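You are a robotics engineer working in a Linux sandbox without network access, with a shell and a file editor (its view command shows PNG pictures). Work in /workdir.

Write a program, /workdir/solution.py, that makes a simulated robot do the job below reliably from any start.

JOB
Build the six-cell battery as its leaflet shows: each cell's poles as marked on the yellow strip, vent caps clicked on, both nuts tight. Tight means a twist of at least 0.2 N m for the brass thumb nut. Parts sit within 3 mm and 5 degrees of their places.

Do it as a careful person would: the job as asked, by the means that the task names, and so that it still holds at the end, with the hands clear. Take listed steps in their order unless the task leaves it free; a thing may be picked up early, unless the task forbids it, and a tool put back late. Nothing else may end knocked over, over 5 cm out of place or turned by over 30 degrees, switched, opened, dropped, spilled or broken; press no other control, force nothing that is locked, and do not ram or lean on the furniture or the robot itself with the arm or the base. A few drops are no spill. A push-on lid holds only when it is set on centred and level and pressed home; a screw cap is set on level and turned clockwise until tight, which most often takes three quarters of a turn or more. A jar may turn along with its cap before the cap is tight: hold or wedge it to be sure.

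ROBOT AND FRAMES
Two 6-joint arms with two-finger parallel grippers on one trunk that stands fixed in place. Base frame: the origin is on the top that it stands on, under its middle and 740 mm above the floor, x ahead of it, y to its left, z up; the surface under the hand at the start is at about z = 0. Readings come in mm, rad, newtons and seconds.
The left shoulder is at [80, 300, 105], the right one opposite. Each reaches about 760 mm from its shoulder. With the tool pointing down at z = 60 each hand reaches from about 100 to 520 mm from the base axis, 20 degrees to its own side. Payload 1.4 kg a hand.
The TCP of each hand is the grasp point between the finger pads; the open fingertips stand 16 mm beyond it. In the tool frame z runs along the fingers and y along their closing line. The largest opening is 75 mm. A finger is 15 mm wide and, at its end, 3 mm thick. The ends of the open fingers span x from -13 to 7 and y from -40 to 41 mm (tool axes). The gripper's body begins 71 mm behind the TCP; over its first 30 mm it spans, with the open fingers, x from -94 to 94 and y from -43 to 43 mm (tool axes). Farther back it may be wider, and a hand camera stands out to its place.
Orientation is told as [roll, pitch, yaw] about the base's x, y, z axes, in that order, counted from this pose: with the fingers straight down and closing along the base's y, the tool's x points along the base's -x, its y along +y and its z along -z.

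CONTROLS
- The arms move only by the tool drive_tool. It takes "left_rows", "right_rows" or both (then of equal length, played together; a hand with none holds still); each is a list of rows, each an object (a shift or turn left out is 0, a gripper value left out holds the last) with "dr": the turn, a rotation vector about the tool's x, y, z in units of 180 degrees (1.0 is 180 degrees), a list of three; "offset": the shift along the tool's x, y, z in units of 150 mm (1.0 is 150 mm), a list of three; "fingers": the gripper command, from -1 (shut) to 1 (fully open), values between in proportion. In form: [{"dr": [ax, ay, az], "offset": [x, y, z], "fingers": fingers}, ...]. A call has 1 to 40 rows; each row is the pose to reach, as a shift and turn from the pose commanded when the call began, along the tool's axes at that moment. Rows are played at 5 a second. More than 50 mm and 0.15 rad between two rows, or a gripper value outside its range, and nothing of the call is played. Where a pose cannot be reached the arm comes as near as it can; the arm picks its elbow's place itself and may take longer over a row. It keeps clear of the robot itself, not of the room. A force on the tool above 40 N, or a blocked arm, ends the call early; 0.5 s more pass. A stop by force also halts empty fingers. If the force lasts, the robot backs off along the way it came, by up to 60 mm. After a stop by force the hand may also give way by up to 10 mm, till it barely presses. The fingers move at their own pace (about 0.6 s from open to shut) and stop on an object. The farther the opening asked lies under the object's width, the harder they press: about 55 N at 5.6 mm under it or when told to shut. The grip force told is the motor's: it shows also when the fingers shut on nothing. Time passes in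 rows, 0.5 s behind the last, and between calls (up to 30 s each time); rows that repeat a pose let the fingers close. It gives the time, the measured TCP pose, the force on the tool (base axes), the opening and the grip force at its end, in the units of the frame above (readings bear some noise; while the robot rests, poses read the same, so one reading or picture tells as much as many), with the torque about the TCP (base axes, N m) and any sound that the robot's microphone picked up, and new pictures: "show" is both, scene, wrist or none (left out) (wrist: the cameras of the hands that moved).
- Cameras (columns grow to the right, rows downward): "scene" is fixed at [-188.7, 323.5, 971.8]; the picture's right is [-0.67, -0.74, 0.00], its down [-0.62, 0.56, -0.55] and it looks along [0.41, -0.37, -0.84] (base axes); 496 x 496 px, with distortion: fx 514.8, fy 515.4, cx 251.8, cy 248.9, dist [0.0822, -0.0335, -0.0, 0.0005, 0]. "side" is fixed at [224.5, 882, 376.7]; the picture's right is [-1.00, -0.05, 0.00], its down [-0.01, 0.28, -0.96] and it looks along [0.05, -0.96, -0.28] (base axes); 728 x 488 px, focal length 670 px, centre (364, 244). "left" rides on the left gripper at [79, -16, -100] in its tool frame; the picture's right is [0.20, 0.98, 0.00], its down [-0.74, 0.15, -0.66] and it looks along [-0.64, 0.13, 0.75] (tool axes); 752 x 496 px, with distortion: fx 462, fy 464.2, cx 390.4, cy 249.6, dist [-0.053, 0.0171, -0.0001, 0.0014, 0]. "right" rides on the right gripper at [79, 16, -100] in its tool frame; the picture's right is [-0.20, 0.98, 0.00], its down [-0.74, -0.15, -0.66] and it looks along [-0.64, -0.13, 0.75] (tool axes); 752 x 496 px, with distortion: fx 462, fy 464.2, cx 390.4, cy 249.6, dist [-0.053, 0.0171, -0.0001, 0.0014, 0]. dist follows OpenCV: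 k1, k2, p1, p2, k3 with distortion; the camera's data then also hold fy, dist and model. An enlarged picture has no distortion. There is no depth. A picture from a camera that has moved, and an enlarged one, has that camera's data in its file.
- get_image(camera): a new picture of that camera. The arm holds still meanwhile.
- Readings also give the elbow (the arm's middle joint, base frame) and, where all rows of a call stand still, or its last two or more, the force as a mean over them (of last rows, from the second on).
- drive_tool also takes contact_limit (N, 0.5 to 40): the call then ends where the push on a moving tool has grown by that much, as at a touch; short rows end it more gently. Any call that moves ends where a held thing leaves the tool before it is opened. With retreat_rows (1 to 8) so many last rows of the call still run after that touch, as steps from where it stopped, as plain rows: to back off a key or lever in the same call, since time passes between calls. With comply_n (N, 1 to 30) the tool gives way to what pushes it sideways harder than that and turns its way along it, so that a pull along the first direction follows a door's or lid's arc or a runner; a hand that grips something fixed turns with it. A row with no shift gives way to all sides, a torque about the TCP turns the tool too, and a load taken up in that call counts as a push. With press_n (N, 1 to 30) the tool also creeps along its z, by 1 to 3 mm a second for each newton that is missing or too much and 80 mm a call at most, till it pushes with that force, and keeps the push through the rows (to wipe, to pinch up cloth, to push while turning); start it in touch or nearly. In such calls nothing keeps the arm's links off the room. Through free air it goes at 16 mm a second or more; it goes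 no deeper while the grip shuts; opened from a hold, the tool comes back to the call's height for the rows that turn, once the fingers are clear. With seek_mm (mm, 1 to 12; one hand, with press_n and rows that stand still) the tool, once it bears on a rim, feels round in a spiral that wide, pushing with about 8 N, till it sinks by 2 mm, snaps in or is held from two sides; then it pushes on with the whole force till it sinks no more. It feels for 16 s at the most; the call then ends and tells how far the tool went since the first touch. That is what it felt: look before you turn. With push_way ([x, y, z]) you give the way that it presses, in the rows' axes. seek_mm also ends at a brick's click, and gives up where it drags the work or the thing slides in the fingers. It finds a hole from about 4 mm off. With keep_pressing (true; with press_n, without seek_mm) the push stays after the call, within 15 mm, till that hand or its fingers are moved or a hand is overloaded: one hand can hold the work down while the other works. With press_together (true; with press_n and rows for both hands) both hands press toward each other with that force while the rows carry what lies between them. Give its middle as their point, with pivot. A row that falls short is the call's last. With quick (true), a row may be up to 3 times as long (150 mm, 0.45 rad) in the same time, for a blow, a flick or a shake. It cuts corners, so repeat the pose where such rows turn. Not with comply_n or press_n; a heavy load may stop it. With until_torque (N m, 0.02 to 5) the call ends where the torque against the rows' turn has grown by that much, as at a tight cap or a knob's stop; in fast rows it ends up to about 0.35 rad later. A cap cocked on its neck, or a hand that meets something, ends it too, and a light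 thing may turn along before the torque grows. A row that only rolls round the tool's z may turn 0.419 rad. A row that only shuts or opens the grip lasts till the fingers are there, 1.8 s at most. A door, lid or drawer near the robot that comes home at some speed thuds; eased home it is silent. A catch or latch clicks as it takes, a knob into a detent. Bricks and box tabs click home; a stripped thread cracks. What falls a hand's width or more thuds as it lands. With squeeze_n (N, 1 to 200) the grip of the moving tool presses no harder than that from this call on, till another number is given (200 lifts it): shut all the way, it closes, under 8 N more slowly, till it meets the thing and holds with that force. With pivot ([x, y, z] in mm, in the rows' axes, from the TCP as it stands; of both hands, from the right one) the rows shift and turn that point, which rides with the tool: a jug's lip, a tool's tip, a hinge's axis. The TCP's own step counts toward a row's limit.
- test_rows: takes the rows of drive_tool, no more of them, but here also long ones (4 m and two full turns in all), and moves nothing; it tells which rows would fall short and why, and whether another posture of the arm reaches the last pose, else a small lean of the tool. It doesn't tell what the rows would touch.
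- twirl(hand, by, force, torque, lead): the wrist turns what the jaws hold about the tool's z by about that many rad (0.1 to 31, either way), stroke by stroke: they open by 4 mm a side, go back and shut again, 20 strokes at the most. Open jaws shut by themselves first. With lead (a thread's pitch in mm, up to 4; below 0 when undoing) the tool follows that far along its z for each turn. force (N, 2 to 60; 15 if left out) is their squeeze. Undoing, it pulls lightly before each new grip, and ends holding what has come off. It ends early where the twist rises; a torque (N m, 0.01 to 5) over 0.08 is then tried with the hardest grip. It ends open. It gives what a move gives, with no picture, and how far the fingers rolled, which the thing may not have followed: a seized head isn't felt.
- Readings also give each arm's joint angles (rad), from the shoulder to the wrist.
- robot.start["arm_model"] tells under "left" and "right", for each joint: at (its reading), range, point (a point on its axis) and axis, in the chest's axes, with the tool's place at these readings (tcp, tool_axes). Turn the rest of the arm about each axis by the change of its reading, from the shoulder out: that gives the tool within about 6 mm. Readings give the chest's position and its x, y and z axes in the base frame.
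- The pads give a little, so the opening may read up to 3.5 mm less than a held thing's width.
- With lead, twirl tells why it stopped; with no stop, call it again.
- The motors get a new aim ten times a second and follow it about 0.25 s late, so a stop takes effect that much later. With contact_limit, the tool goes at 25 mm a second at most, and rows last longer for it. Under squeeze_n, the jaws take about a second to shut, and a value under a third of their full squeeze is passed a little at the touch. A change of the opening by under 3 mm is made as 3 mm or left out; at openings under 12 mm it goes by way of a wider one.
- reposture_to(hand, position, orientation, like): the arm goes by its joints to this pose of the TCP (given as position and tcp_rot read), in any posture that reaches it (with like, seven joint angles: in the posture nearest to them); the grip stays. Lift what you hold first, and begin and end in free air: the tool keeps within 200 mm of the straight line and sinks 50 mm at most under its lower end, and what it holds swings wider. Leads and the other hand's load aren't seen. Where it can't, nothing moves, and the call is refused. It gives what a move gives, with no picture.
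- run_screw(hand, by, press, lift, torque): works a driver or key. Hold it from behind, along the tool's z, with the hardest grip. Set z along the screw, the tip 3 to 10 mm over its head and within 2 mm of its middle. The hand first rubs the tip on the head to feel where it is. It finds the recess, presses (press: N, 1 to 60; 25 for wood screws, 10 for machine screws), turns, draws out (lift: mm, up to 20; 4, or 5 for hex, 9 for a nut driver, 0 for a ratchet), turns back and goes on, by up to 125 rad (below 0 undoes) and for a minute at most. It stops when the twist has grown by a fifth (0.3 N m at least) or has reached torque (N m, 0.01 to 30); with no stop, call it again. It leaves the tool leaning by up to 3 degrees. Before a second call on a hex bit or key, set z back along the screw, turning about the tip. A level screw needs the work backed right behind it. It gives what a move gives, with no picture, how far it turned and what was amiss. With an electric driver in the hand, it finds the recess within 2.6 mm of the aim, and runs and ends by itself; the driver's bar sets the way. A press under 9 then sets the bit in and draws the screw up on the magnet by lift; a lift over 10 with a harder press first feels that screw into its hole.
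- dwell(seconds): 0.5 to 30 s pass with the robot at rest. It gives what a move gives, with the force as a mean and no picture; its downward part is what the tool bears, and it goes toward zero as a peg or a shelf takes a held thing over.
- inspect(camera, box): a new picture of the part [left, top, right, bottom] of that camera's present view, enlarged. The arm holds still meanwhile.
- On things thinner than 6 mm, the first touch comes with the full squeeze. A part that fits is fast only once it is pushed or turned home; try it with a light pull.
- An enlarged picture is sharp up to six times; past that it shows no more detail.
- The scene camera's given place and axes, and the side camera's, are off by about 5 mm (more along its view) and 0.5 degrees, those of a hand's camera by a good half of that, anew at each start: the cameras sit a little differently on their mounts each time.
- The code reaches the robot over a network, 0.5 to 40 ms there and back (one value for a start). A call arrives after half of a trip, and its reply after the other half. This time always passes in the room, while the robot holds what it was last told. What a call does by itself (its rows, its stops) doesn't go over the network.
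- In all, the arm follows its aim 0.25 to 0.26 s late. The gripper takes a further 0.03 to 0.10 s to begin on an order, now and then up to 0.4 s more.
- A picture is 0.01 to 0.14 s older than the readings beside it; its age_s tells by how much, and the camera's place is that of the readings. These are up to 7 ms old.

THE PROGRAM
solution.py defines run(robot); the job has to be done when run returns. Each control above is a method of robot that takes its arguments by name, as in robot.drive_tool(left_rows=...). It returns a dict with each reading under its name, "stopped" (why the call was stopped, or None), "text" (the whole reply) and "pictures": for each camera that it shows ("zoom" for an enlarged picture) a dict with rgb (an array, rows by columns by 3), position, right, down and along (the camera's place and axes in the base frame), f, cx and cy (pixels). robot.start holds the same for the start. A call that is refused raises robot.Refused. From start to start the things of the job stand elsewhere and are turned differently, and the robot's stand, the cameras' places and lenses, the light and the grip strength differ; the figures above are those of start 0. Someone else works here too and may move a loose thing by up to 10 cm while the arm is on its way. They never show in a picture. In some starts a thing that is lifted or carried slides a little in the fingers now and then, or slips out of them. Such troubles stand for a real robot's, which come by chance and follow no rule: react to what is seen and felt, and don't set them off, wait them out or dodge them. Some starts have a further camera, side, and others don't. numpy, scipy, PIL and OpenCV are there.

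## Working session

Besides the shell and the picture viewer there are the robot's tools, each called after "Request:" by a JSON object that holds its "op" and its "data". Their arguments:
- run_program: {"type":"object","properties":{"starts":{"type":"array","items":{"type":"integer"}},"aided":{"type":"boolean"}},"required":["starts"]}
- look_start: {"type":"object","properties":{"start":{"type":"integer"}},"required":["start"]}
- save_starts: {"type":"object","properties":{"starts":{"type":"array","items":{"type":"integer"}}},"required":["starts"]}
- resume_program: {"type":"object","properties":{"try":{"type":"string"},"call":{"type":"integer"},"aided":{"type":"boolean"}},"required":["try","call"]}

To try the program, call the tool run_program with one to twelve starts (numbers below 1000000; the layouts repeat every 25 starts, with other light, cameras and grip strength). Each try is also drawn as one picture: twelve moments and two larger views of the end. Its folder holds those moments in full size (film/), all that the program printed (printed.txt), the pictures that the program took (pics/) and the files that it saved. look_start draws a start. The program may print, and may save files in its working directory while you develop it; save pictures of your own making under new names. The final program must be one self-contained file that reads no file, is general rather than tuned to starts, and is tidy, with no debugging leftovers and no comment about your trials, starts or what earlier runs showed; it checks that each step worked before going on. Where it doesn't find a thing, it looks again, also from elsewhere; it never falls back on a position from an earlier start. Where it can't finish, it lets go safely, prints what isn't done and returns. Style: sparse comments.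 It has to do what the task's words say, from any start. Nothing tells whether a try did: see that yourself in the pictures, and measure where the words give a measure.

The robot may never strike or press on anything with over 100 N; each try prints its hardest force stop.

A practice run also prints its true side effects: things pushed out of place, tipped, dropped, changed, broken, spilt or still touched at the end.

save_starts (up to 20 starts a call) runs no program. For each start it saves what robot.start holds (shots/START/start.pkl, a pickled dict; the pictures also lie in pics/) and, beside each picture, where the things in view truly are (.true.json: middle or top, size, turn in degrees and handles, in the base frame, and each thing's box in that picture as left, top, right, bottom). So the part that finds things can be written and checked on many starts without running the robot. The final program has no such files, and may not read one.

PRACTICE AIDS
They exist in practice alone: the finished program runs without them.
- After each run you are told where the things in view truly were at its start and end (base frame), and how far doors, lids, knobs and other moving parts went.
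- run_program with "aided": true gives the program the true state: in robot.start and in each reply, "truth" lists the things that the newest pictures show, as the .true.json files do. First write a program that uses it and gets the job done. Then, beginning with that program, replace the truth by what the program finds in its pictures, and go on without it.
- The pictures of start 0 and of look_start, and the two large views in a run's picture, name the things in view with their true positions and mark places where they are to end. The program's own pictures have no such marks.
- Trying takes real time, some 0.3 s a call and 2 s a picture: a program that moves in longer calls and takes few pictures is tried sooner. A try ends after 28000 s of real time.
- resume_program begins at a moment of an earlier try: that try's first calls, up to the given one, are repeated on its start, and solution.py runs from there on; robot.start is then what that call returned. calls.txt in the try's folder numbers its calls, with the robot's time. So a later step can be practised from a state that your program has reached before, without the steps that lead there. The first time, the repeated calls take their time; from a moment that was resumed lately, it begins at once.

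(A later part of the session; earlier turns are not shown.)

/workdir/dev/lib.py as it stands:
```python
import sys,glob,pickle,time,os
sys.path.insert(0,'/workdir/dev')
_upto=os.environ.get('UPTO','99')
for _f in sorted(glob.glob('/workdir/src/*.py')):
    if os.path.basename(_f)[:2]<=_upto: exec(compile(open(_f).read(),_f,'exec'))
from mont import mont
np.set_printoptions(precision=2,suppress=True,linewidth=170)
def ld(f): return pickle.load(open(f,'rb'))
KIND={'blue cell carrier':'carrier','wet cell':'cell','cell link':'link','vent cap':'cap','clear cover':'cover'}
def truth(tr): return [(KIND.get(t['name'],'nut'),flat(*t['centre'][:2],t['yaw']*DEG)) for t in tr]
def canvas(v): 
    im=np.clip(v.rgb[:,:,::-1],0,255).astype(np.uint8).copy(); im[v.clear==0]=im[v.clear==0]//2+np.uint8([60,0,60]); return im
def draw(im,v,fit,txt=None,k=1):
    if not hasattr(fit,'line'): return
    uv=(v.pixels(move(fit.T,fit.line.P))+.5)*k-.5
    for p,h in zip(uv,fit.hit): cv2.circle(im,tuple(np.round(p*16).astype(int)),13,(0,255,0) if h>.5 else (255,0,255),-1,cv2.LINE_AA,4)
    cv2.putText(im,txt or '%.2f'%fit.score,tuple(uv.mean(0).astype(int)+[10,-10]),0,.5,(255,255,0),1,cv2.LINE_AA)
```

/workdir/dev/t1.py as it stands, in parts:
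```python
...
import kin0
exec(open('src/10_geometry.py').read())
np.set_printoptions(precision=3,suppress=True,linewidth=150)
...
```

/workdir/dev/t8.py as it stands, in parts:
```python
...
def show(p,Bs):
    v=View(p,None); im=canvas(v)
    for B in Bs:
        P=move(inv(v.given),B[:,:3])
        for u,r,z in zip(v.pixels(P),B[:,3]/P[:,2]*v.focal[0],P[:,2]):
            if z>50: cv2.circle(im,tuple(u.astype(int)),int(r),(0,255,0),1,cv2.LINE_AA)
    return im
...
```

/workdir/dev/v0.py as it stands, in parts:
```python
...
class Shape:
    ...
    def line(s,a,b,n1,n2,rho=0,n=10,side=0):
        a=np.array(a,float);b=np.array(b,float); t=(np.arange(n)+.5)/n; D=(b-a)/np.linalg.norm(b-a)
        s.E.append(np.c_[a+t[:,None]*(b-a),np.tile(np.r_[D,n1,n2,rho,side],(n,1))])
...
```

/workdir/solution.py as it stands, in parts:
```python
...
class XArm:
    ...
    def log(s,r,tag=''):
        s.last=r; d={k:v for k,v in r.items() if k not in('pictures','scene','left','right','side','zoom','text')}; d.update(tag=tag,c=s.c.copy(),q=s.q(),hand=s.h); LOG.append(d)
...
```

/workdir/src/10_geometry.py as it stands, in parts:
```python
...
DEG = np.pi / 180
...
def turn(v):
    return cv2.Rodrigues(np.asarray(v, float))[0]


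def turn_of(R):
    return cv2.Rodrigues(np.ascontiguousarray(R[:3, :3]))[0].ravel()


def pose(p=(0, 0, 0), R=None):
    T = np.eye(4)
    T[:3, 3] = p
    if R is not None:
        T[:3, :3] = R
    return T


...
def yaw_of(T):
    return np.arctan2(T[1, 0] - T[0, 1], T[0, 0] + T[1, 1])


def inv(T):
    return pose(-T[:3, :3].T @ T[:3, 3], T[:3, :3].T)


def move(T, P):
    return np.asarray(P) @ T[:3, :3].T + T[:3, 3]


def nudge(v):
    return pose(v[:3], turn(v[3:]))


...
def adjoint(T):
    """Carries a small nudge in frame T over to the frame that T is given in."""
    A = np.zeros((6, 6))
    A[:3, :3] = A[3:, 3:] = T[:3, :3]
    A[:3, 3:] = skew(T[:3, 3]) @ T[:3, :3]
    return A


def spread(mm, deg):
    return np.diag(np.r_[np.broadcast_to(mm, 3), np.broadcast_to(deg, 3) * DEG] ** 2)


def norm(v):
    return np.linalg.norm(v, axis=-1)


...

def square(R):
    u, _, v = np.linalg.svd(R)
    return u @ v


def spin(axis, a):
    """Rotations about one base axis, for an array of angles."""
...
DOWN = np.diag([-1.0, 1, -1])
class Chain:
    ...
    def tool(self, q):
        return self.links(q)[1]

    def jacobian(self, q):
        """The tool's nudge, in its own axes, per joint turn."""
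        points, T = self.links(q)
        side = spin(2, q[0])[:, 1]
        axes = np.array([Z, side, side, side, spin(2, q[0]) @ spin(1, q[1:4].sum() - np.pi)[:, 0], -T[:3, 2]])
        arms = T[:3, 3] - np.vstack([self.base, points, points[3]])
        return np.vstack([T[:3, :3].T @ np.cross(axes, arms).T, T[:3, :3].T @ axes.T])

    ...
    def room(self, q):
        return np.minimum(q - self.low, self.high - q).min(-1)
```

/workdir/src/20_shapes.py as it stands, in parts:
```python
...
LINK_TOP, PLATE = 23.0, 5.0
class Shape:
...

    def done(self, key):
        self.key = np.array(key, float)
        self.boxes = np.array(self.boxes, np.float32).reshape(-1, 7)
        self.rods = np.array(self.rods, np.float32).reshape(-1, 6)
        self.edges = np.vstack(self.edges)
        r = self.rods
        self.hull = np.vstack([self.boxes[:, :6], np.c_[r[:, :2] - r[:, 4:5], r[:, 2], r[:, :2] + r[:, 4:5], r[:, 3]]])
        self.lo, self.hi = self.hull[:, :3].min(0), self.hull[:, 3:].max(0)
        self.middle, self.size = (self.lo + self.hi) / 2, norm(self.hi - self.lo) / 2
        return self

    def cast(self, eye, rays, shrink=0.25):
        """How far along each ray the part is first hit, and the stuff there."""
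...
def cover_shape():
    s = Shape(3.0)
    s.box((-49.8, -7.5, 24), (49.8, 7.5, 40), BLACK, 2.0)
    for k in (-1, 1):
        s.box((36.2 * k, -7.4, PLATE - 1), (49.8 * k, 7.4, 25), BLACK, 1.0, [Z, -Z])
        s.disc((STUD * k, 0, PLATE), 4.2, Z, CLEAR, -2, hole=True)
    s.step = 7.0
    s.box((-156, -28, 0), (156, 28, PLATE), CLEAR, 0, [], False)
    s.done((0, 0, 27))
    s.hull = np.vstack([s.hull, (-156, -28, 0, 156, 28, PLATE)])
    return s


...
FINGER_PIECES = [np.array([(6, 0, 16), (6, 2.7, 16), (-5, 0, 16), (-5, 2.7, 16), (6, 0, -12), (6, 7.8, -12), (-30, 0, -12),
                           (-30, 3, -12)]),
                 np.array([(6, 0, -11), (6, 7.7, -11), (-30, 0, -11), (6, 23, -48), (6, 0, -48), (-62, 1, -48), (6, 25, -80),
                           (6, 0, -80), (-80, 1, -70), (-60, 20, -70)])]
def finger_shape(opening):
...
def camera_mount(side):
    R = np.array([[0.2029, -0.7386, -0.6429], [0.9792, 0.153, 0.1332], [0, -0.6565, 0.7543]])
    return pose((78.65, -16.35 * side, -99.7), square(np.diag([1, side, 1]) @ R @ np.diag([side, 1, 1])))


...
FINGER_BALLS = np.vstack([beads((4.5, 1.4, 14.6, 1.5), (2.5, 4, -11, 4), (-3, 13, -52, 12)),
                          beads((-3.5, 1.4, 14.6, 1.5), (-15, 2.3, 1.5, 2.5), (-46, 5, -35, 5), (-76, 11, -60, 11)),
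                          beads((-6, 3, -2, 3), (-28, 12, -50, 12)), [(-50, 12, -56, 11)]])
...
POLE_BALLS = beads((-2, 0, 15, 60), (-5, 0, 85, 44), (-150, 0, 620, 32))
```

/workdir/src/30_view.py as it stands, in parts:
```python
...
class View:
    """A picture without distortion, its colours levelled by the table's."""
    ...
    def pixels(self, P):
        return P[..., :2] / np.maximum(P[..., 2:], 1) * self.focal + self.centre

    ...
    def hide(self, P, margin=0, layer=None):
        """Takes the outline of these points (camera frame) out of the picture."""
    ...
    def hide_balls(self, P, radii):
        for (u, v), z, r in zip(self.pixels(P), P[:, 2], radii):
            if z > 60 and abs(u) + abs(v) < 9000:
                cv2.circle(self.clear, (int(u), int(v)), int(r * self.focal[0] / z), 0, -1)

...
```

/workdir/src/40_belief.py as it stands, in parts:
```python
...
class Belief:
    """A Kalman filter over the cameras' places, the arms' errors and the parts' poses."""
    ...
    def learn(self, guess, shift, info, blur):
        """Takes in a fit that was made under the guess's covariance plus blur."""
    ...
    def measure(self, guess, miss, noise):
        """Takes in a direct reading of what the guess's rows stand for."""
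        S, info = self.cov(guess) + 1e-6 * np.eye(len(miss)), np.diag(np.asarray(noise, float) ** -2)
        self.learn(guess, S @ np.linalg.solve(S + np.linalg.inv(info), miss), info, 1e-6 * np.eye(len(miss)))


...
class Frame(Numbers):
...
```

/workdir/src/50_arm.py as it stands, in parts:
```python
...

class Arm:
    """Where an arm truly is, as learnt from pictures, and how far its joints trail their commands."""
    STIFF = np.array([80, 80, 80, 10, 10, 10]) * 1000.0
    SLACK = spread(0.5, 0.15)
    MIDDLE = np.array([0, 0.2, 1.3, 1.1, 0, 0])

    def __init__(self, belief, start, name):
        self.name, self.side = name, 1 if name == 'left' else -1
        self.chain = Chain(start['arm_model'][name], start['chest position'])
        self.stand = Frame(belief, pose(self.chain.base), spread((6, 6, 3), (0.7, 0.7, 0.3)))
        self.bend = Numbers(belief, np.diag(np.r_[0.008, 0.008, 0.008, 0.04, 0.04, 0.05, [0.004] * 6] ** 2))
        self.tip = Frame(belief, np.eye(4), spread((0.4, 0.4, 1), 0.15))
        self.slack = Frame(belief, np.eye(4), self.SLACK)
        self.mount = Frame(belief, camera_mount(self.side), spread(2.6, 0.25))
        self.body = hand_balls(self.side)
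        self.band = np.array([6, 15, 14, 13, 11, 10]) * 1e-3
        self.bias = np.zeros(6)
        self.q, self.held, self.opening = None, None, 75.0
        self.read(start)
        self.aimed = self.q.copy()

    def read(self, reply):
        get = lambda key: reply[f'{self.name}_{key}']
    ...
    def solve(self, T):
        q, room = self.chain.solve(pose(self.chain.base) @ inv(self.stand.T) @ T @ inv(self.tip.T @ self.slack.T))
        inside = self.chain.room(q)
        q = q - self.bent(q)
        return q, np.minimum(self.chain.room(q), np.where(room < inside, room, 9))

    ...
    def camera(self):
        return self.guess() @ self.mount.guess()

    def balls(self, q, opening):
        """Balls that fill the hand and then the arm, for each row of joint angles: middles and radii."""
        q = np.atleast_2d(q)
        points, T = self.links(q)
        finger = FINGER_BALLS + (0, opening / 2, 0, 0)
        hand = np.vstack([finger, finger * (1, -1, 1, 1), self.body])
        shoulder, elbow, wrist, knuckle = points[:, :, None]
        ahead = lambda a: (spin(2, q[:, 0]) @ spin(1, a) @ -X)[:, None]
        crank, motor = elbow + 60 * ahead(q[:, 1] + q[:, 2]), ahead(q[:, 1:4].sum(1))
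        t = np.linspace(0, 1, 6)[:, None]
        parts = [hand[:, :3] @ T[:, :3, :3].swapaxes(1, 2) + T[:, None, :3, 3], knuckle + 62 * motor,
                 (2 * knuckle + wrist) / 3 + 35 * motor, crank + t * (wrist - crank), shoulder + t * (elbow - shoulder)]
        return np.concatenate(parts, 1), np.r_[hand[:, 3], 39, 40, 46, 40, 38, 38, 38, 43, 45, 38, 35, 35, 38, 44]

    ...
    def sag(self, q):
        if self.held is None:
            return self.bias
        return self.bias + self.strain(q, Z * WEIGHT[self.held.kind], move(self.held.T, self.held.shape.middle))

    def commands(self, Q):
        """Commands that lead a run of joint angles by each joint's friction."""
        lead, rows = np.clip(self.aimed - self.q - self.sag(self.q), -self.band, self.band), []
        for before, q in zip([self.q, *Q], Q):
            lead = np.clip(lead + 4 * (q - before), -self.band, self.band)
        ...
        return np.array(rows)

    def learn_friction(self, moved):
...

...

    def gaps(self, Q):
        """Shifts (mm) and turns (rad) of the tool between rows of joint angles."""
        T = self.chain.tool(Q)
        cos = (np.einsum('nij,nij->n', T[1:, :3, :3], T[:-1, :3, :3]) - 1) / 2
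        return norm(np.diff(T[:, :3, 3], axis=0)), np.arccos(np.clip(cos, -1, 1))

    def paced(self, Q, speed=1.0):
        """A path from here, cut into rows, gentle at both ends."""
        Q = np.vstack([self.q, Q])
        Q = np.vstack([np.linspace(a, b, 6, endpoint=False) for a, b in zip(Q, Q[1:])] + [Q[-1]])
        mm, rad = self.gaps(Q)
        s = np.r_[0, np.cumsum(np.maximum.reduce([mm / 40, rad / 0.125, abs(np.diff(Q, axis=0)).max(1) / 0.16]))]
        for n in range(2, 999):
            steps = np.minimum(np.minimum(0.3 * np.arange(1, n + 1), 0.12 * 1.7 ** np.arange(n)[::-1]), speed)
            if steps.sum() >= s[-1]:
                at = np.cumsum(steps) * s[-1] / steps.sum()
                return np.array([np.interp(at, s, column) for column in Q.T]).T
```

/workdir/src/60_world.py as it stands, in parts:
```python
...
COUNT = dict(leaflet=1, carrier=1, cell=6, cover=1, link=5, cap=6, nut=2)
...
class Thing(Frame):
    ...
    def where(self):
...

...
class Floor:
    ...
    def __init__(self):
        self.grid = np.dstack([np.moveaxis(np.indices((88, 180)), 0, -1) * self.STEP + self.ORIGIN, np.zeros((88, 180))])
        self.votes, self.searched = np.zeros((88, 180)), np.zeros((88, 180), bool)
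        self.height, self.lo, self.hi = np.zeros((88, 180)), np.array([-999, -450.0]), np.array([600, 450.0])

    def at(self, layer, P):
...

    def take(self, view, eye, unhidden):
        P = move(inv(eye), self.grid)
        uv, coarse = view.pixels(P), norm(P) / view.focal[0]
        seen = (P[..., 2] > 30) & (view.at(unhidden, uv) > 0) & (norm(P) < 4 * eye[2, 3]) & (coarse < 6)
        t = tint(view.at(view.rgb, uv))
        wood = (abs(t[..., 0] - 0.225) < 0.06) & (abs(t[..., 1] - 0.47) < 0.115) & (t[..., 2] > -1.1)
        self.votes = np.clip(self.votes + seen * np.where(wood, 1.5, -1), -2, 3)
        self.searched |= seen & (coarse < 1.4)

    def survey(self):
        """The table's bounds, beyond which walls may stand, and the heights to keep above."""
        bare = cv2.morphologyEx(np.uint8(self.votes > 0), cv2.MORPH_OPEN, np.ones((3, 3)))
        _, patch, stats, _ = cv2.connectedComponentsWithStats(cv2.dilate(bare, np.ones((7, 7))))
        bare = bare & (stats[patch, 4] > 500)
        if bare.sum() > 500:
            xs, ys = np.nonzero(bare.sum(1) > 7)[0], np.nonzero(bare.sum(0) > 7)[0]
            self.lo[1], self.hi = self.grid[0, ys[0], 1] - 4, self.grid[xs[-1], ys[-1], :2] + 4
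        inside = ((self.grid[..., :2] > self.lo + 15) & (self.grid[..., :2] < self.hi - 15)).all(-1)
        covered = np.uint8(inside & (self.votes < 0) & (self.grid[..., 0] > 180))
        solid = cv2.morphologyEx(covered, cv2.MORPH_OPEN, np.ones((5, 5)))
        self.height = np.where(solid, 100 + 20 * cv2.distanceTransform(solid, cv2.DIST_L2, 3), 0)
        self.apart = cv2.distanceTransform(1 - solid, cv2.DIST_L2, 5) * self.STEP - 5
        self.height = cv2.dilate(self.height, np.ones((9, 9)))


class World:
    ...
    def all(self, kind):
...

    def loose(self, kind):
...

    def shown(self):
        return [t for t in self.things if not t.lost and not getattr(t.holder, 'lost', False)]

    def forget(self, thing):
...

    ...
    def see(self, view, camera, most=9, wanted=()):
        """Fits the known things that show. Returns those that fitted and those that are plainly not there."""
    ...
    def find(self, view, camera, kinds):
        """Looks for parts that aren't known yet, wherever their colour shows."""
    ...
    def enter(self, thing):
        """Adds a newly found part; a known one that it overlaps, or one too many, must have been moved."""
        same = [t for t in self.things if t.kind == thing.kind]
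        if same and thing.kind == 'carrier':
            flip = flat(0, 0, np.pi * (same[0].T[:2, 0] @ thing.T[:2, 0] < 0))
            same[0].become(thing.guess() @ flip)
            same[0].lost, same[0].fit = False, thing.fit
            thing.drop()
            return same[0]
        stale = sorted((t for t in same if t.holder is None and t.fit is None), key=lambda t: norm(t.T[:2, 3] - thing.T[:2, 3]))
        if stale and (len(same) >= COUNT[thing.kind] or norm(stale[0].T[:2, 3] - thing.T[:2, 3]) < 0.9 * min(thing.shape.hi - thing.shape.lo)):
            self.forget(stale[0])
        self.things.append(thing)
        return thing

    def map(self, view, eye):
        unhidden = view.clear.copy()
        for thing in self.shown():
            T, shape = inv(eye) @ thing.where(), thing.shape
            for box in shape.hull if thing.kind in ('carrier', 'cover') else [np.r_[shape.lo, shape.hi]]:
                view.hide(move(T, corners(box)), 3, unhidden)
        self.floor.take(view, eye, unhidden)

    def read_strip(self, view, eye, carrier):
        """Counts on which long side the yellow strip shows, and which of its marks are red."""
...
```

View /workdir/start0/pics/000_scene.png

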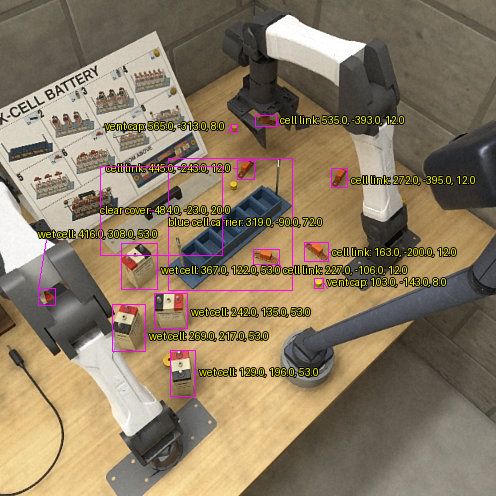

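```bash
cd /workdir; python3 - <<'E'
import re
def sub(f,a,b,n=1):
    s=open(f).read(); assert a in s,(f,a); open(f,'w').write(s.replace(a,b,n))
sub('src/10_geometry.py','''def nudge(v):''','''def carry(T, P):
    """The same points under many poses."""
    return P @ T[..., :3, :3].swapaxes(-1, -2) + T[..., None, :3, 3]


def nudge(v):''')
sub('src/20_shapes.py','''    def done(self, key):''','''    def done(self, key, unseen=()):''')
sub('src/20_shapes.py','''        self.hull = np.vstack([self.boxes[:, :6], np.c_[r[:, :2] - r[:, 4:5], r[:, 2], r[:, :2] + r[:, 4:5], r[:, 3]]])
''','''        self.hull = np.vstack([self.boxes[:, :6], np.c_[r[:, :2] - r[:, 4:5], r[:, 2], r[:, :2] + r[:, 4:5], r[:, 3]], *unseen])
''')
sub('src/20_shapes.py','''norm(self.hi - self.lo) / 2
        return self''','''norm(self.hi - self.lo) / 2
        lines = [np.linspace(a, b, 2 + int((b - a) / 27)) for a, b in zip(self.lo, self.hi)]
        self.bulk = np.stack(np.meshgrid(*lines), -1).reshape(-1, 3)
        return self''')
sub('src/20_shapes.py','''    s.done((0, 0, 27))
    s.hull = np.vstack([s.hull, (-156, -28, 0, 156, 28, PLATE)])
    return s''','''    return s.done((0, 0, 27), [(-156, -28, 0, 156, 28, PLATE)])''')
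sub('src/50_arm.py','''hand[:, :3] @ T[:, :3, :3].swapaxes(1, 2) + T[:, None, :3, 3], knuckle''','''carry(T, hand[:, :3]), knuckle''')
sub('src/50_arm.py','''        self.aimed = self.q.copy()

''','''        self.aimed, self.rest = self.q.copy(), PARK

''')
sub('src/50_arm.py','''class Arm:''','''PARK = np.array([0, -0.9, 2.1, 1.3, 0, 0])


class Arm:''')
sub('src/50_arm.py','''    def paced(self, Q, speed=1.0):
        """A path from here, cut into rows, gentle at both ends."""
        Q = np.vstack([self.q, Q])
        Q = np.vstack([np.linspace(a, b, 6, endpoint=False) for a, b in zip(Q, Q[1:])] + [Q[-1]])
        mm, rad = self.gaps(Q)
        s = np.r_[0, np.cumsum(np.maximum.reduce([mm / 40, rad / 0.125, abs(np.diff(Q, axis=0)).max(1) / 0.16]))]
        for n in range(2, 999):
            steps = np.minimum(np.minimum(0.3 * np.arange(1, n + 1), 0.12 * 1.7 ** np.arange(n)[::-1]), speed)
            if steps.sum() >= s[-1]:
                at = np.cumsum(steps) * s[-1] / steps.sum()
                return np.array([np.interp(at, s, column) for column in Q.T]).T
''','''    def lengths(self, Q):
        """The way along rows of joint angles, counted in rows at full speed."""
        T = self.chain.tool(Q)
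        cos = (np.einsum('nij,nij->n', T[1:, :3, :3], T[:-1, :3, :3]) - 1) / 2
        mm, rad = norm(np.diff(T[:, :3, 3], axis=0)), np.arccos(np.clip(cos, -1, 1))
        return np.r_[0, np.cumsum(np.maximum.reduce([mm / 42, rad / 0.13, abs(np.diff(Q, axis=0)).max(1) / 0.17]))]

    def dense(self, Q, step):
        Q = np.vstack([np.linspace(a, b, 6, endpoint=False) for a, b in zip(Q, Q[1:])] + [Q[-1]])
        s = self.lengths(Q)
        return between(np.linspace(0, s[-1], 2 + int(s[-1] / step)), s, Q)

    def paced(self, Q, speed):
        """A path from here, cut into rows, gentle at both ends."""
        Q = self.dense(np.vstack([self.q, Q]), 0.05)
        s = self.lengths(Q)
        for n in range(2, 999):
            steps = np.minimum(np.minimum(0.3 * np.arange(1, n + 1), 0.1 * 1.8 ** np.arange(n)[::-1]), speed)
            if steps.sum() >= s[-1]:
                return between(np.cumsum(steps) * s[-1] / steps.sum(), s, Q)

    def playable(self, C):
        """Commands with rows put in where a step is too long."""
        C = np.vstack([self.aimed, C])
        counts = 1 + (np.diff(self.lengths(C)) / 1.12).astype(int)
        return np.vstack([np.linspace(a, b, n + 1)[1:] for a, b, n in zip(C, C[1:], counts)])

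    def levelled(self, Q):
        """A path with the wrist turned so that the held part stays as upright as at its ends."""
        v = spin(2, Q[:, 5]) @ (DOWN @ self.held.T[:3, 2])
        pitch = np.pi - np.arctan2(v[:, 0], norm(v[:, 1:])) - Q[:, 1] - Q[:, 2]
        level = np.clip(np.c_[pitch, np.arctan2(v[:, 1], v[:, 2])], self.chain.low[3:5] + 0.05, self.chain.high[3:5] - 0.05)
        ends = (Q[:, 3:5] - level)[[0, -1]]
        return np.c_[Q[:, :3], level + np.linspace(*ends, len(Q)), Q[:, 5]]

    def column(self, parts, grasps, rises):
        """Joint angles that hold parts at heights over their poses, leaning outward as little as reach demands.

        Returns the angles and the leans (inf: out of reach), by part and height."""
        T = np.repeat((parts @ grasps)[:, None], len(rises), 1)
        T[..., 2, 3] += rises
        pivot = parts[:, None, :3, 3] + np.outer(rises, Z)
        out = T[..., :3, 3] - T[..., :3, :3] @ self.chain.TIP - self.chain.base
        facing = spin(2, np.arctan2(out[..., 1], out[..., 0]))
        Q, leans = np.zeros(T.shape[:2] + (6,)), np.full(T.shape[:2], np.inf)
        for angle in np.r_[0:12:1.5, 12:50:3] * DEG:
            left = np.isinf(leans)
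            if left.any():
                R, Tl = facing[left] @ turn(-Y * angle) @ facing[left].swapaxes(1, 2), T[left]
                Tl[:, :3, 3] -= pivot[left]
                Tl[:, :3] = R @ Tl[:, :3]
                Tl[:, :3, 3] += pivot[left]
                Q[left], room = self.solve(Tl)
                leans[left] = np.where(room > 0.035, angle, np.inf)
        return Q, leans
''')
s=open('src/50_arm.py').read()
a=s.index('    def gaps(self, Q):'); b=s.index('    def lengths(self, Q):')
open('src/50_arm.py','w').write(s[:a]+s[b:])
sub('src/10_geometry.py','''def square(R):''','''def between(at, s, rows):
    return np.array([np.interp(at, s, column) for column in np.transpose(rows)]).T


def square(R):''')
# floor fixes
sub('src/60_world.py','''        self.apart = cv2.distanceTransform(1 - solid, cv2.DIST_L2, 5) * self.STEP - 5
''','''        self.apart = np.minimum(cv2.distanceTransform(1 - solid, cv2.DIST_L2, 5), 99) * self.STEP - 5
''')
sub('src/60_world.py','''        self.height, self.lo, self.hi = np.zeros((88, 180)), np.array([-999, -450.0]), np.array([600, 450.0])
''','''        self.lo, self.hi = np.array([-999, -450.0]), np.array([600, 450.0])
        self.survey()
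''')
sub('src/60_world.py','''    def take(self, view, eye, unhidden):''','''    def near(self, thing, mm):
        P = move(inv(thing.where()), self.grid)[..., :2]
        return norm(np.maximum(abs(P - thing.shape.middle[:2]) - (thing.shape.hi - thing.shape.lo)[:2] / 2, 0)) < mm

    def take(self, view, eye, unhidden):''')
sub('src/60_world.py','''        same = [t for t in self.things if t.kind == thing.kind]
''','''        around = self.floor.near(thing, 15 + 0.6 * min(thing.shape.hi[2], 110))
        self.floor.votes[around] = np.maximum(self.floor.votes[around], 0)
        same = [t for t in self.things if t.kind == thing.kind]
''')
sub('src/60_world.py','''    def shown(self):''','''    def missing(self):
        return [kind for kind, count in COUNT.items() if len(self.all(kind)) < count]

    def shown(self):''')
sub('src/60_world.py','''        self.floor.take(view, eye, unhidden)
''','''        self.floor.take(view, eye, unhidden)
        self.floor.survey()
''')
E
cat > src/70_space.py <<'E'


# ---------------------------------------------------------------- keeping clear

class Trouble(Exception):
    """A step went wrong; the job can go on from a fresh look."""


def box_gaps(P, boxes):
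    d = np.maximum(boxes[:, :3] - P[:, None], P[:, None] - boxes[:, 3:])
    return (norm(np.maximum(d, 0)) + np.minimum(d.max(-1), 0)).min(1)


def ball_gaps(P, middles, radii):
    return (norm(P[:, None] - middles) - radii).min(1)


class Space:
    FAR, MARGIN, CRUISE, UPRIGHT = 40.0, 18.0, 125.0, 26 * DEG

    def __init__(self, world, arms):
        self.world, self.arms = world, arms
        Q = np.random.default_rng(1).uniform((-2.2, -0.9, 0.6, 0.3, -0.5, -1.9), (2.2, 0.8, 2.3, 1.45, 0.5, 1.9), (14000, 6))
        T = arms[0].chain.tool(Q)
        self.perches = Q[(T[:, 2, 3] > 175) & (T[:, 2, 3] < 380) & (T[:, 2, 2] < -0.45) & ((T @ camera_mount(1))[:, 2, 2] < -0.55)]

    def gaps(self, arm, Q, opening, load=None, skip=None):
        """Gaps (mm) to the room and to each part, by row of joint angles. load: carried points in the tool's frame."""
        P, r = arm.balls(Q, opening)
        hand, big = len(r) - 14, np.nonzero(r[:-14] > 12.5)[0]
        own = np.concatenate([P[:, -6:], np.tile(arm.chain.base * (1, 1, 0.3), (len(P), 1, 1))], 1)
        found = [(norm(P[:, :hand, None] - own[:, None]) - r[:hand, None] - np.r_[r[-6:], 45]).min((1, 2)) + 12]
        r = r + 4 * (r > 12.5)
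        if load is not None:
            P, r = np.concatenate([P, carry(arm.where(np.atleast_2d(Q)), load)], 1), np.r_[r, np.zeros(load.shape[-2])]
        floor = self.world.floor
        walls = np.minimum(P[..., :2] - floor.lo, floor.hi - P[..., :2]).min(-1) - 8
        clutter = np.maximum(floor.at(floor.apart, P), P[..., 2] - floor.at(floor.height, P) + 99 * (floor.at(floor.height, P) == 0))
        found += [(a - r).min(1) for a in (P[..., 2] + 5 * (r < 5), walls, clutter)]

        def near(lo, hi, Pl, measure):
            gap = np.full(P.shape[:2], self.FAR)
            close = (np.maximum(lo - Pl, Pl - hi).max(-1) < r + self.FAR)
            if close.any():
                gap[close] = measure(Pl[close]) - np.broadcast_to(r, close.shape)[close]
            found.append(gap.min(1))

        other = self.arms[arm is self.arms[0]]
        middles, radii = other.balls(other.rest, other.opening)
        big = np.r_[0, len(FINGER_BALLS), big, hand:hand + 14]
        for middles, radii in ((middles[0, big], radii[big] + 15), (POLE_BALLS[:, :3], POLE_BALLS[:, 3] + 5)):
            near(middles.min(0) - 60, middles.max(0) + 60, P, lambda Pl: ball_gaps(Pl, middles, radii))
        lo, hi = P.min((0, 1)) - 90, P.max((0, 1)) + 90
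        for thing in self.world.things:
            T, shape = thing.where(), thing.shape
            middle, doubt = move(T, shape.middle), 10 * (thing.kind == 'leaflet')
            if thing is not skip and thing is not arm.held and np.maximum(lo - middle, middle - hi).max() < shape.size:
                near(shape.lo - doubt, shape.hi + doubt, move(inv(T), P), lambda Pl: box_gaps(Pl, shape.hull) - doubt)
        return np.minimum(np.array(found).T, self.FAR)

    def route(self, arm, goal):
        """A path of joint angles to the goal, high where it can be; None if there is none."""
        load = arm.held and move(arm.held.T, arm.held.shape.bulk)
        opening, wet = max(arm.opening, arm.width), arm.held and arm.held.kind == 'cell'
        ends = self.gaps(arm, np.array([arm.q, goal]), opening, load).min(1) - 1.5
        lowest = np.array([(0, 0, 16)]) if load is None else load
        rng = np.random.default_rng(2)

        def lifted(q, back, fold):
            return np.clip(q + (0, -back, fold, -0.5 * fold, 0, 0), arm.chain.low + 0.05, arm.chain.high - 0.05)

        def rated(nodes):
            Q = arm.dense(np.array([arm.q, *nodes, goal]), 0.3)
            Q = arm.levelled(Q) if wet else Q
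            T, s = arm.where(Q), arm.lengths(Q)
            low = np.maximum(self.CRUISE - carry(T, lowest)[..., 2].min(1), 0)
            tipped = np.arccos(np.clip(T[:, 2, :3] @ arm.held.T[:3, 2], -1, 1)) if wet else 0 * s
            if tipped.max() > max(self.UPRIGHT, tipped[0] + 0.01, tipped[-1] + 0.01):
                return np.inf, Q, s
            return s[-1] + 20 * tipped.max() + 0.003 * low[1:] @ norm(np.diff(T[:, :2, 3], axis=0)), Q, s

        lifts = [(0.08, 0), (0.18, 0), (0.3, 0), (0.3, 0.25), (0.5, 0.3), (0.8, 0.7)]
        plain = [[]] + [[lifted(arm.q, *a), lifted(goal, *a)] for a in lifts]
        plain += [[lifted(q, *a)] for a in lifts for q in (arm.q, goal, (arm.q + goal) / 2)]
        for batch in range(4):
            ways = plain
            if batch:
                ways = [[lifted(arm.q, *rng.uniform(0, 0.3 * batch, 2) * (1, 0.6)) + rng.normal(0, 0.04 * batch, 6),
                         lifted((arm.q + goal) / 2, *rng.uniform(0, 0.4 * batch, 2)) + rng.normal(0, 0.12 * batch, 6),
                         lifted(goal, *rng.uniform(0, 0.3 * batch, 2) * (1, 0.6)) + rng.normal(0, 0.04 * batch, 6)] for _ in range(50)]
            for cost, Q, s in sorted(map(rated, ways), key=lambda way: way[0]):
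                need = np.minimum(np.minimum(ends[0] + 7 * s, ends[1] + 7 * (s[-1] - s)), self.MARGIN)
                if cost < np.inf and (arm.chain.room(Q[1:]) > min(0.01, arm.chain.room(arm.q))).all():
                    if (self.gaps(arm, Q, opening, load).min(1) >= need).all():
                        return Q

    def vantages(self, arm, frame, points, weights, facing=None):
        """High postures from which the hand's camera shows these points well, best first, each with what it shows."""
        Q = self.perches[arm.chain.room(self.perches) > 0.05]
        eyes = arm.where(Q) @ arm.mount.T
        rays = points - eyes[:, None, :3, 3]
        P, far = rays @ eyes[:, :3, :3], norm(rays)
        shows = (P[..., 2] > 80) & (frame.at(frame.clear, frame.pixels(P) * 1.08 - 0.08 * frame.centre) > 0) & (far < 640)
        worth = shows * np.minimum(1, (330 / far) ** 1.5)
        if facing is not None:
            worth *= np.clip(-(rays * facing).sum(-1) / far, 0, 0.7)
        worth = worth @ weights * (1 - 0.04 * abs(Q - arm.q).max(1))
        order = np.argsort(-worth)[:400]
        order = order[(self.gaps(arm, Q[order], arm.opening).min(1) > 35) & (worth[order] > 0)]
        return [(worth[i], Q[i], shows[i]) for i in order[:4]]
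E
cat > src/80_rig.py <<'E'


# ---------------------------------------------------------------- moving and looking

class Rig:
    JOINT_SETS = (np.arange(1, 64)[:, None] >> np.arange(6)) & 1
    LANDING, LEAST = np.array([2, 2.5, 2.5, 2.5, 2.5, 2.5]) * 1e-3, 0.003

    def __init__(self, robot):
        self.robot, self.belief, self.heard = robot, Belief(), ''
        self.arms = [Arm(self.belief, robot.start, name) for name in ('left', 'right')]
        self.world = World(self.belief)
        self.space = Space(self.world, self.arms)
        self.frames = {name: View(robot.start['pictures'][name], None) for name in ('scene', 'left', 'right')}
        self.woods = {name: view.wood for name, view in self.frames.items()}
        self.scene = Frame(self.belief, self.frames['scene'].given, spread((6, 6, 10), 0.7))

    def drive(self, arm, C):
        C, self.heard = arm.playable(C), ''
        for rows in np.array_split(C, 1 + (len(C) - 1) // 40):
            reply = self.robot.drive_tool(**{arm.name + '_rows': arm.rows(rows)})
            arm.aimed, self.heard = rows[-1], self.heard + reply['text']
            for each in self.arms:
                each.read(reply)
                if reply['stopped']:
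                    each.aimed = each.q.copy()
            if reply['stopped']:
                raise Trouble(f'the {arm.name} arm was stopped: {reply["stopped"]}')
        if arm.held and arm.width < arm.gripped - 4:
            raise Trouble(f'the {arm.held.kind} left the fingers')

    def glide(self, arm, Q, speed=1.0, free=True):
        Q = arm.paced(Q, speed)
        self.drive(arm, arm.commands(np.vstack([Q, Q[-1]])))
        if free:
            arm.learn_friction(Q[-1] - Q[max(len(Q) - 4, 0)])

    def travel(self, arm, goal):
        other = self.arms[arm is self.arms[0]]
        if abs(other.q - other.rest).max() > 0.1:
            rest, arm.rest = arm.rest, arm.q
            try:
                self.travel(other, other.rest)
            finally:
                arm.rest = rest
        Q = self.space.route(arm, goal)
        if Q is None:
            raise Trouble(f'no free way for the {arm.name} arm')
        self.glide(arm, Q)

    def fingers(self, arm, opening):
        rows = 1 + int(abs(opening - arm.width) / 25)
        arm.opening = opening
        self.drive(arm, [arm.aimed] * rows)

    def settle(self, arm, goal, point, within, tries=12):
        """Brings a point of the tool to its goal. Joints stick and slip, so as few of them move as will do."""
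        push = np.zeros(6)
        for left in range(tries, -1, -1):
            T, q = arm.where(), arm.q
            miss = np.r_[move(goal, point) - move(T, point), turn_of(goal @ inv(T))] / within
            if norm(miss) < 1 + 0.6 * (1 - left / max(tries, 1)) or not left:
                return norm(miss) < 1.6
            J = adjoint(pose(-T[:3, :3] @ point, T[:3, :3])) @ arm.chain.jacobian(q) / within[:, None]
            Js = J * self.JOINT_SETS[:, None]
            steps = np.linalg.solve(Js.swapaxes(1, 2) @ Js + 30 * np.eye(6), (miss @ Js)[..., None])[..., 0]
            steps = np.sign(steps) * np.maximum(abs(steps), self.LEAST) * self.JOINT_SETS
            step = steps[np.argmin(norm(miss - steps @ J.T) ** 2 + self.JOINT_SETS @ (norm(J.T) * self.LANDING) ** 2)]
            way, rest = np.sign(step), q + arm.sag(q)
            aim = np.where(way, rest + step + way * (arm.band + push), (rest + arm.aimed) / 2)
            aim = np.clip(aim, arm.chain.low + 0.002, arm.chain.high - 0.002)
            self.drive(arm, [aim + way * np.clip(0.009 - abs(step), 0, 1), aim])
            stuck = (way != 0) & (abs(arm.q - q) < 0.0015)
            push = np.where(stuck, push + 0.003, push * (way == 0))
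            arm.learn_friction((arm.q - q) * abs(way))

    def picture(self, name, box=None):
        reply = self.robot.get_image(camera=name) if box is None else self.robot.inspect(camera=name, box=box)
        view = View(reply['pictures'][name if box is None else 'zoom'], self.woods[name], name == 'scene')
        if box is None:
            self.woods[name] = view.wood
        return view

    def hide_robot(self, view, eye, but=None):
        for arm in self.arms:
            if arm is not but:
                P, r = arm.balls(arm.q, arm.width)
                view.hide_balls(move(inv(eye), P[0]), r + 3 + 7 * (r > 12.5))
        view.hide_balls(move(inv(eye), POLE_BALLS[:, :3]), POLE_BALLS[:, 3] + 5)

    def hide_hand(self, view, arm):
        view.hide(np.array([(x, y, 100) for x in (-200, 200) for y in (35.5, 200)], float))
        for side in (-1, 1):
            for piece in FINGER_PIECES:
                view.hide(move(inv(arm.mount.T), (piece + (0, arm.width / 2, 0)) * (1, side, 1)), 3)

    def take_in(self, view, camera, wanted=(), most=7, seek=True):
        """Updates the world by one picture, and returns the parts that fitted."""
        world = self.world
        good, gone = world.see(view, camera, most, wanted)
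        for thing in gone:
            if thing.holder is None and thing.kind != 'leaflet':
                world.forget(thing)
                world.floor.searched &= ~world.floor.near(thing, 130)
        if seek:
            kinds = [kind for kind in COUNT if kind in world.missing() or (kind != 'leaflet' and world.loose(kind))]
            good += world.find(view, camera, kinds)
            world.map(view, camera().T)
            for carrier in world.all('carrier'):
                if carrier.fit:
                    world.read_strip(view, camera().T, carrier)
        return good

    def look(self, arm, *wanted, most=7, seek=True):
        view = self.picture(arm.name)
        self.hide_hand(view, arm)
        self.hide_robot(view, arm.camera().T, arm)
        return self.take_in(view, arm.camera, wanted, most, seek)

    def overlook(self, points, *wanted, detail=1.15):
        """Looks at these points through the scene camera, in enlarged parts of about that many pixels a millimetre."""
        frame, good = self.frames['scene'], []
        frame.clear[2:-2, 2:-2] = 1
        self.hide_robot(frame, self.scene.T)
        P = move(inv(self.scene.T), points)
        uv = frame.pixels(P)
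        left = frame.at(frame.clear, uv) > 0
        while left.sum() > len(points) // 100:
            half = frame.size / 2 * min(1, frame.focal[0] / np.median(P[left, 2]) / detail)
            middles = np.clip(np.r_[uv[left][::1 + left.sum() // 300], [uv[left].mean(0)]][::-1], half, frame.size - half)
            inside = (abs(uv - middles[:, None]) < half - 0.1 * half * (abs(middles[:, None] - frame.size / 2) < frame.size / 2 - half - 1)).all(-1) & left
            best = inside.sum(1).argmax()
            if not inside[best].any():
                break
            view = self.picture('scene', [int(v) for v in np.r_[middles[best] - half, middles[best] + half]])
            self.hide_robot(view, self.scene.T)
            good += self.take_in(view, self.scene.guess, wanted, 30)
            left &= ~inside[best]
        return good

    def view_from_above(self, arms, points, weights, facing=None):
        """Takes the best free hand over these points for a look; returns which of them it was to show."""
        options = [(worth * (1 - 0.15 * (abs(arm.q - arm.rest).max() < 0.1)), arm, q, shows) for arm in arms if not arm.held
                   for worth, q, shows in self.space.vantages(arm, self.frames[arm.name], points, weights, facing)]
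        for _, arm, q, shows in sorted(options, key=lambda option: -option[0]):
            if self.space.route(arm, q) is not None:
                arm.opening = 40.0
                self.travel(arm, q)
                self.look(arm, most=12)
                return shows
        return np.ones(len(points), bool)

    def wake(self):
        """Lifts both hands clear, and finds how their cameras sit by the fingers in view."""
        for arm in self.arms:
            up = np.clip(arm.chain.solve(pose(25 * Z) @ arm.chain.tool(arm.q))[0], arm.chain.low + 0.03, arm.chain.high - 0.03)
            self.glide(arm, [up, np.r_[up[0], -0.1, 1.45, 1.3, 0, up[5]]])
            for opening, q in ((62.0, np.r_[0, -0.3, 1.6, 1.3, 0, 0]), (40.0, PARK)):
                arm.opening = opening
                self.glide(arm, [q])
                view, guess, blur = self.picture(arm.name), arm.mount.guess().inv(), spread(0.1, 0.05)
                view.clear[412:] = 0
                fit = Fit(view, finger_shape(arm.width), guess.T, self.belief.cov(guess) + blur)
                if fit.score > 0.55:
                    self.belief.learn(guess, fit.shift, fit.info, blur)
            self.hide_hand(view, arm)
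            self.frames[arm.name] = view

    def table(self):
        """Which squares of the table could hold a part."""
        floor = self.world.floor
        reach = np.min([norm(floor.grid[..., :2] - arm.chain.base[:2]) for arm in self.arms], 0)
        inside = ((floor.grid[..., :2] > floor.lo - 90) & (floor.grid[..., :2] < floor.hi + 90)).all(-1)
        return inside & (reach < 680) & (floor.grid[..., 0] > -50) & (floor.grid[..., 1] < 620)

    def explore(self, done, looks=14):
        """Looks about, from above and through the scene camera, till done() holds."""
        floor, tried = self.world.floor, np.ones(self.world.floor.votes.shape)
        for n in range(looks):
            if done():
                return True
            weights = self.table() * tried * np.where(floor.searched, 0.03, 1) * np.where(floor.votes < 0, 0.4, 1)
            for thing in self.world.shown():
                weights[floor.near(thing, 5)] = 0
            some = np.zeros_like(floor.searched)
            some[n % 3::3, n // 3 % 3::3] = weights[n % 3::3, n // 3 % 3::3] > 0
            shown = np.zeros(some.shape, np.uint8)
            shown[some] = self.view_from_above(self.arms, floor.grid[some], weights[some])
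            tried *= np.where(cv2.dilate(shown, np.ones((3, 3))), 0.3, 1)
            if n % 5 == 4 and not done():
                self.overlook(floor.grid[self.table() & (~floor.searched | (n > 4))])
        return done()

    def survey(self):
        world = self.world
        self.wake()
        view = self.picture('scene')
        self.hide_robot(view, self.scene.T)
        self.take_in(view, self.scene.guess)
        self.overlook(world.floor.grid[self.table()])
        for arm in self.arms:
            seen = {}
            for _ in range(3):
                marks = [(t, move(t.where(), (x, 0, 20))) for t in world.shown() if t.kind != 'leaflet'
                         for x in ((-130, -45, 45, 130) if t.kind == 'carrier' else [0])]
                if marks:
                    weights = np.array([(2 if t.kind in ('cell', 'carrier') else 1) * 0.5 ** seen.get(t, 0) for t, _ in marks])
                    self.view_from_above([arm], np.array([p for _, p in marks]), weights)
                    seen = {t: seen.get(t, 0) + (t.fit is not None) for t in world.shown()}
        self.explore(lambda: not world.missing())
E
cat > dev/hooks.py <<'E'


# ======== dev hooks
import pickle, time, os, traceback
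np.set_printoptions(precision=2, suppress=True, linewidth=200)
class D: n=0; t=0; pics=0; save=True; truth=None; verbose=True; t0=time.time(); log=[]
def canvas(v):
    im=np.clip(v.rgb[:,:,::-1],0,255).astype(np.uint8).copy(); im[v.clear==0]=im[v.clear==0]//2+np.uint8([40,0,40]); return im
def draw(im,v,fit,txt):
    if not hasattr(fit,'line'): return
    uv=v.pixels(move(fit.T,fit.line.P))
    for p,h in zip(uv,fit.hit): cv2.circle(im,tuple(int(x) for x in np.round(p*16)),13,(0,255,0) if h>.5 else (255,0,255),-1,cv2.LINE_AA,4)
    cv2.putText(im,txt,tuple(int(x) for x in uv.mean(0)+[10,-10]),0,.5,(255,255,0) if fit.good else (0,0,255),1,cv2.LINE_AA)
class Spy:
    def __init__(s,r): s.r=r; s.start=r.start; s.Refused=r.Refused
    def __getattr__(s,k):
        f=getattr(s.r,k)
        def g(**kw):
            r=f(**kw); D.n+=1; D.t=r.get('time_s',D.t); D.last=r
            if r.get('truth'): D.truth=r['truth']
            if r.get('stopped'): print('   STOP',D.n,r['stopped'])
            for l in r['text'].split('\n'):
                if 'sound' in l.lower() or 'heard' in l.lower(): print('   SOUND',D.n,l[:150])
            return r
        return g
def wrapm(cls,name):
    def deco(f):
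        old=getattr(cls,name); setattr(cls,name,lambda s,*a,**k:f(old,s,*a,**k))
    return deco
FITS={}
@wrapm(World,'fit')
def _(old,s,view,camera,thing,*a):
    f=old(s,view,camera,thing,*a)
    if thing not in FITS or f.score>FITS[thing].score or f.good: FITS[thing]=f
    return f
@wrapm(World,'forget')
def _(old,s,t): print('   forget',t.kind,t.where()[:3,3]); return old(s,t)
@wrapm(World,'enter')
def _(old,s,t): print('   found',t.kind,t.where()[:2,3].round(),'%.0f'%(yaw_of(t.where())/DEG),'%.2f'%t.fit.score,'call',D.n); return old(s,t)
@wrapm(Rig,'take_in')
def _(old,s,view,*a,**k):
    FITS.clear(); r=old(s,view,*a,**k)
    if D.save:
        im=canvas(view)
        for t,f in FITS.items(): draw(im,view,f,'%s %.2f'%(t.kind[:3],f.score))
        cv2.putText(im,str(D.n),(5,20),0,.7,(255,255,255),2); cv2.imwrite('v%04d.jpg'%D.n,im,[1,80])
    if D.verbose: print('   look',D.n,'S' if view.fixed else 'W',' '.join('%s%s%.0f'%(t.kind[:3],'=' if f.good else '!',100*f.score) for t,f in FITS.items()))
    return r
@wrapm(Rig,'drive')
def _(old,s,arm,C):
    q,c=arm.q.copy(),arm.aimed.copy(); b=(arm.band.copy(),arm.sag(arm.q).copy())
    try: return old(s,arm,C)
    finally: D.log.append(dict(n=D.n,t=D.t,arm=arm.name,q0=q,c0=c,C=np.array(C)[-4:],rows=len(C),q=arm.q.copy(),band=b[0],sag=b[1],F=arm.force,Tq=arm.torque,w=arm.width,held=arm.held and arm.held.kind))
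@wrapm(Rig,'settle')
def _(old,s,arm,goal,point,within,*a,**k):
    e=lambda:np.r_[move(goal,point)-move(arm.where(),point),turn_of(goal@inv(arm.where()))/DEG]; e0=e(); n=D.n; r=old(s,arm,goal,point,within,*a,**k)
    if D.verbose: print('   settle',n,D.n-n,e0.round(1),'->',e().round(1),r)
    return r
def dump(obj,name):
    rig=getattr(obj,'rig',obj); r=rig.robot; rig.robot=None
    try: pickle.dump((obj,D.n),open(name,'wb'))
    finally: rig.robot=r
E
cat > dev/r_survey.py <<'E'
def run(robot):
    rig=Rig(Spy(robot))
    try: rig.survey()
    except Exception: traceback.print_exc()
    print({k:len(rig.world.all(k)) for k in COUNT},rig.world.strip,rig.world.marks.round(),rig.world.floor.lo,rig.world.floor.hi,D.n,D.t,time.time()-D.t0,time.process_time())
    print(os.getcwd(),os.cpu_count(),os.path.exists('/workdir/src'),__name__)
    pickle.dump(robot.start.get('truth'),open('truth.pkl','wb')); pickle.dump(D.log,open('log.pkl','wb'))
    W=rig.world
    pickle.dump(dict(things=[(t.kind,t.where()) for t in W.shown()],floor=W.floor.__dict__,strip=W.strip,marks=W.marks,arms=[dict(stand=a.stand.T,bend=a.bend.value,mount=a.mount.T) for a in rig.arms]),open('world.pkl','wb'))
    dump(rig,'rig.pkl')
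E
cat > dev/mk.sh <<'E'
#!/bin/bash
# mk.sh [extra dev files]: builds solution.py
cd /workdir; cat src/*.py > solution.py; for f in "$@"; do cat dev/$f.py >> solution.py; done; python3 -m py_compile solution.py && wc -l solution.py
E
chmod +x dev/mk.sh; dev/mk.sh hooks r_survey
cat > dev/t10.py <<'E'
from lib import *
class R: start=ld('/workdir/shots/0/start.pkl')
rig=Rig(R); a=rig.arms[0]; print(len(rig.space.perches),a.balls(a.q,40)[0].shape)
print(rig.space.gaps(a,np.array([PARK,a.q]),40))
t=time.time(); Q=rig.space.route(a,PARK); print(time.time()-t,len(Q),len(a.paced(Q,1)))
g=rig.world.floor.grid[::3,::3].reshape(-1,3)[:900]
t=time.time(); v=rig.space.vantages(a,rig.frames['left'],g,np.ones(len(g))); print(time.time()-t,[(x[0],x[1]) for x in v])
E
cd dev; OMP_NUM_THREADS=1 python3 t10.py
```

```text
1569 solution.py
742 (1, 100, 3)
[[40. 40. 40. 40. 40. 40.]
 [40. 40. 40. 40. 40. 40.]]
0.05036139488220215 28 13
0.6675975322723389 [(np.float64(162.77789580439205), array([-1.27, -0.15,  1.78,  1.4 ,  0.22, -1.45])), (np.float64(155.6347942304798), array([-1.37, -0.11,  1.81,  1.22,  0.23, -1.67])), (np.float64(151.47777813353207), array([-1.49, -0.21,  1.77,  1.45,  0.28, -1.3 ])), (np.float64(131.07339918285558), array([-1.1 , -0.2 ,  1.54,  1.41, -0.48,  1.75]))]
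```

```bash
cd /workdir; sed -i 's/(14000, 6)/(20000, 6)/' src/70_space.py; dev/mk.sh hooks r_survey
```

```text
1569 solution.py
```

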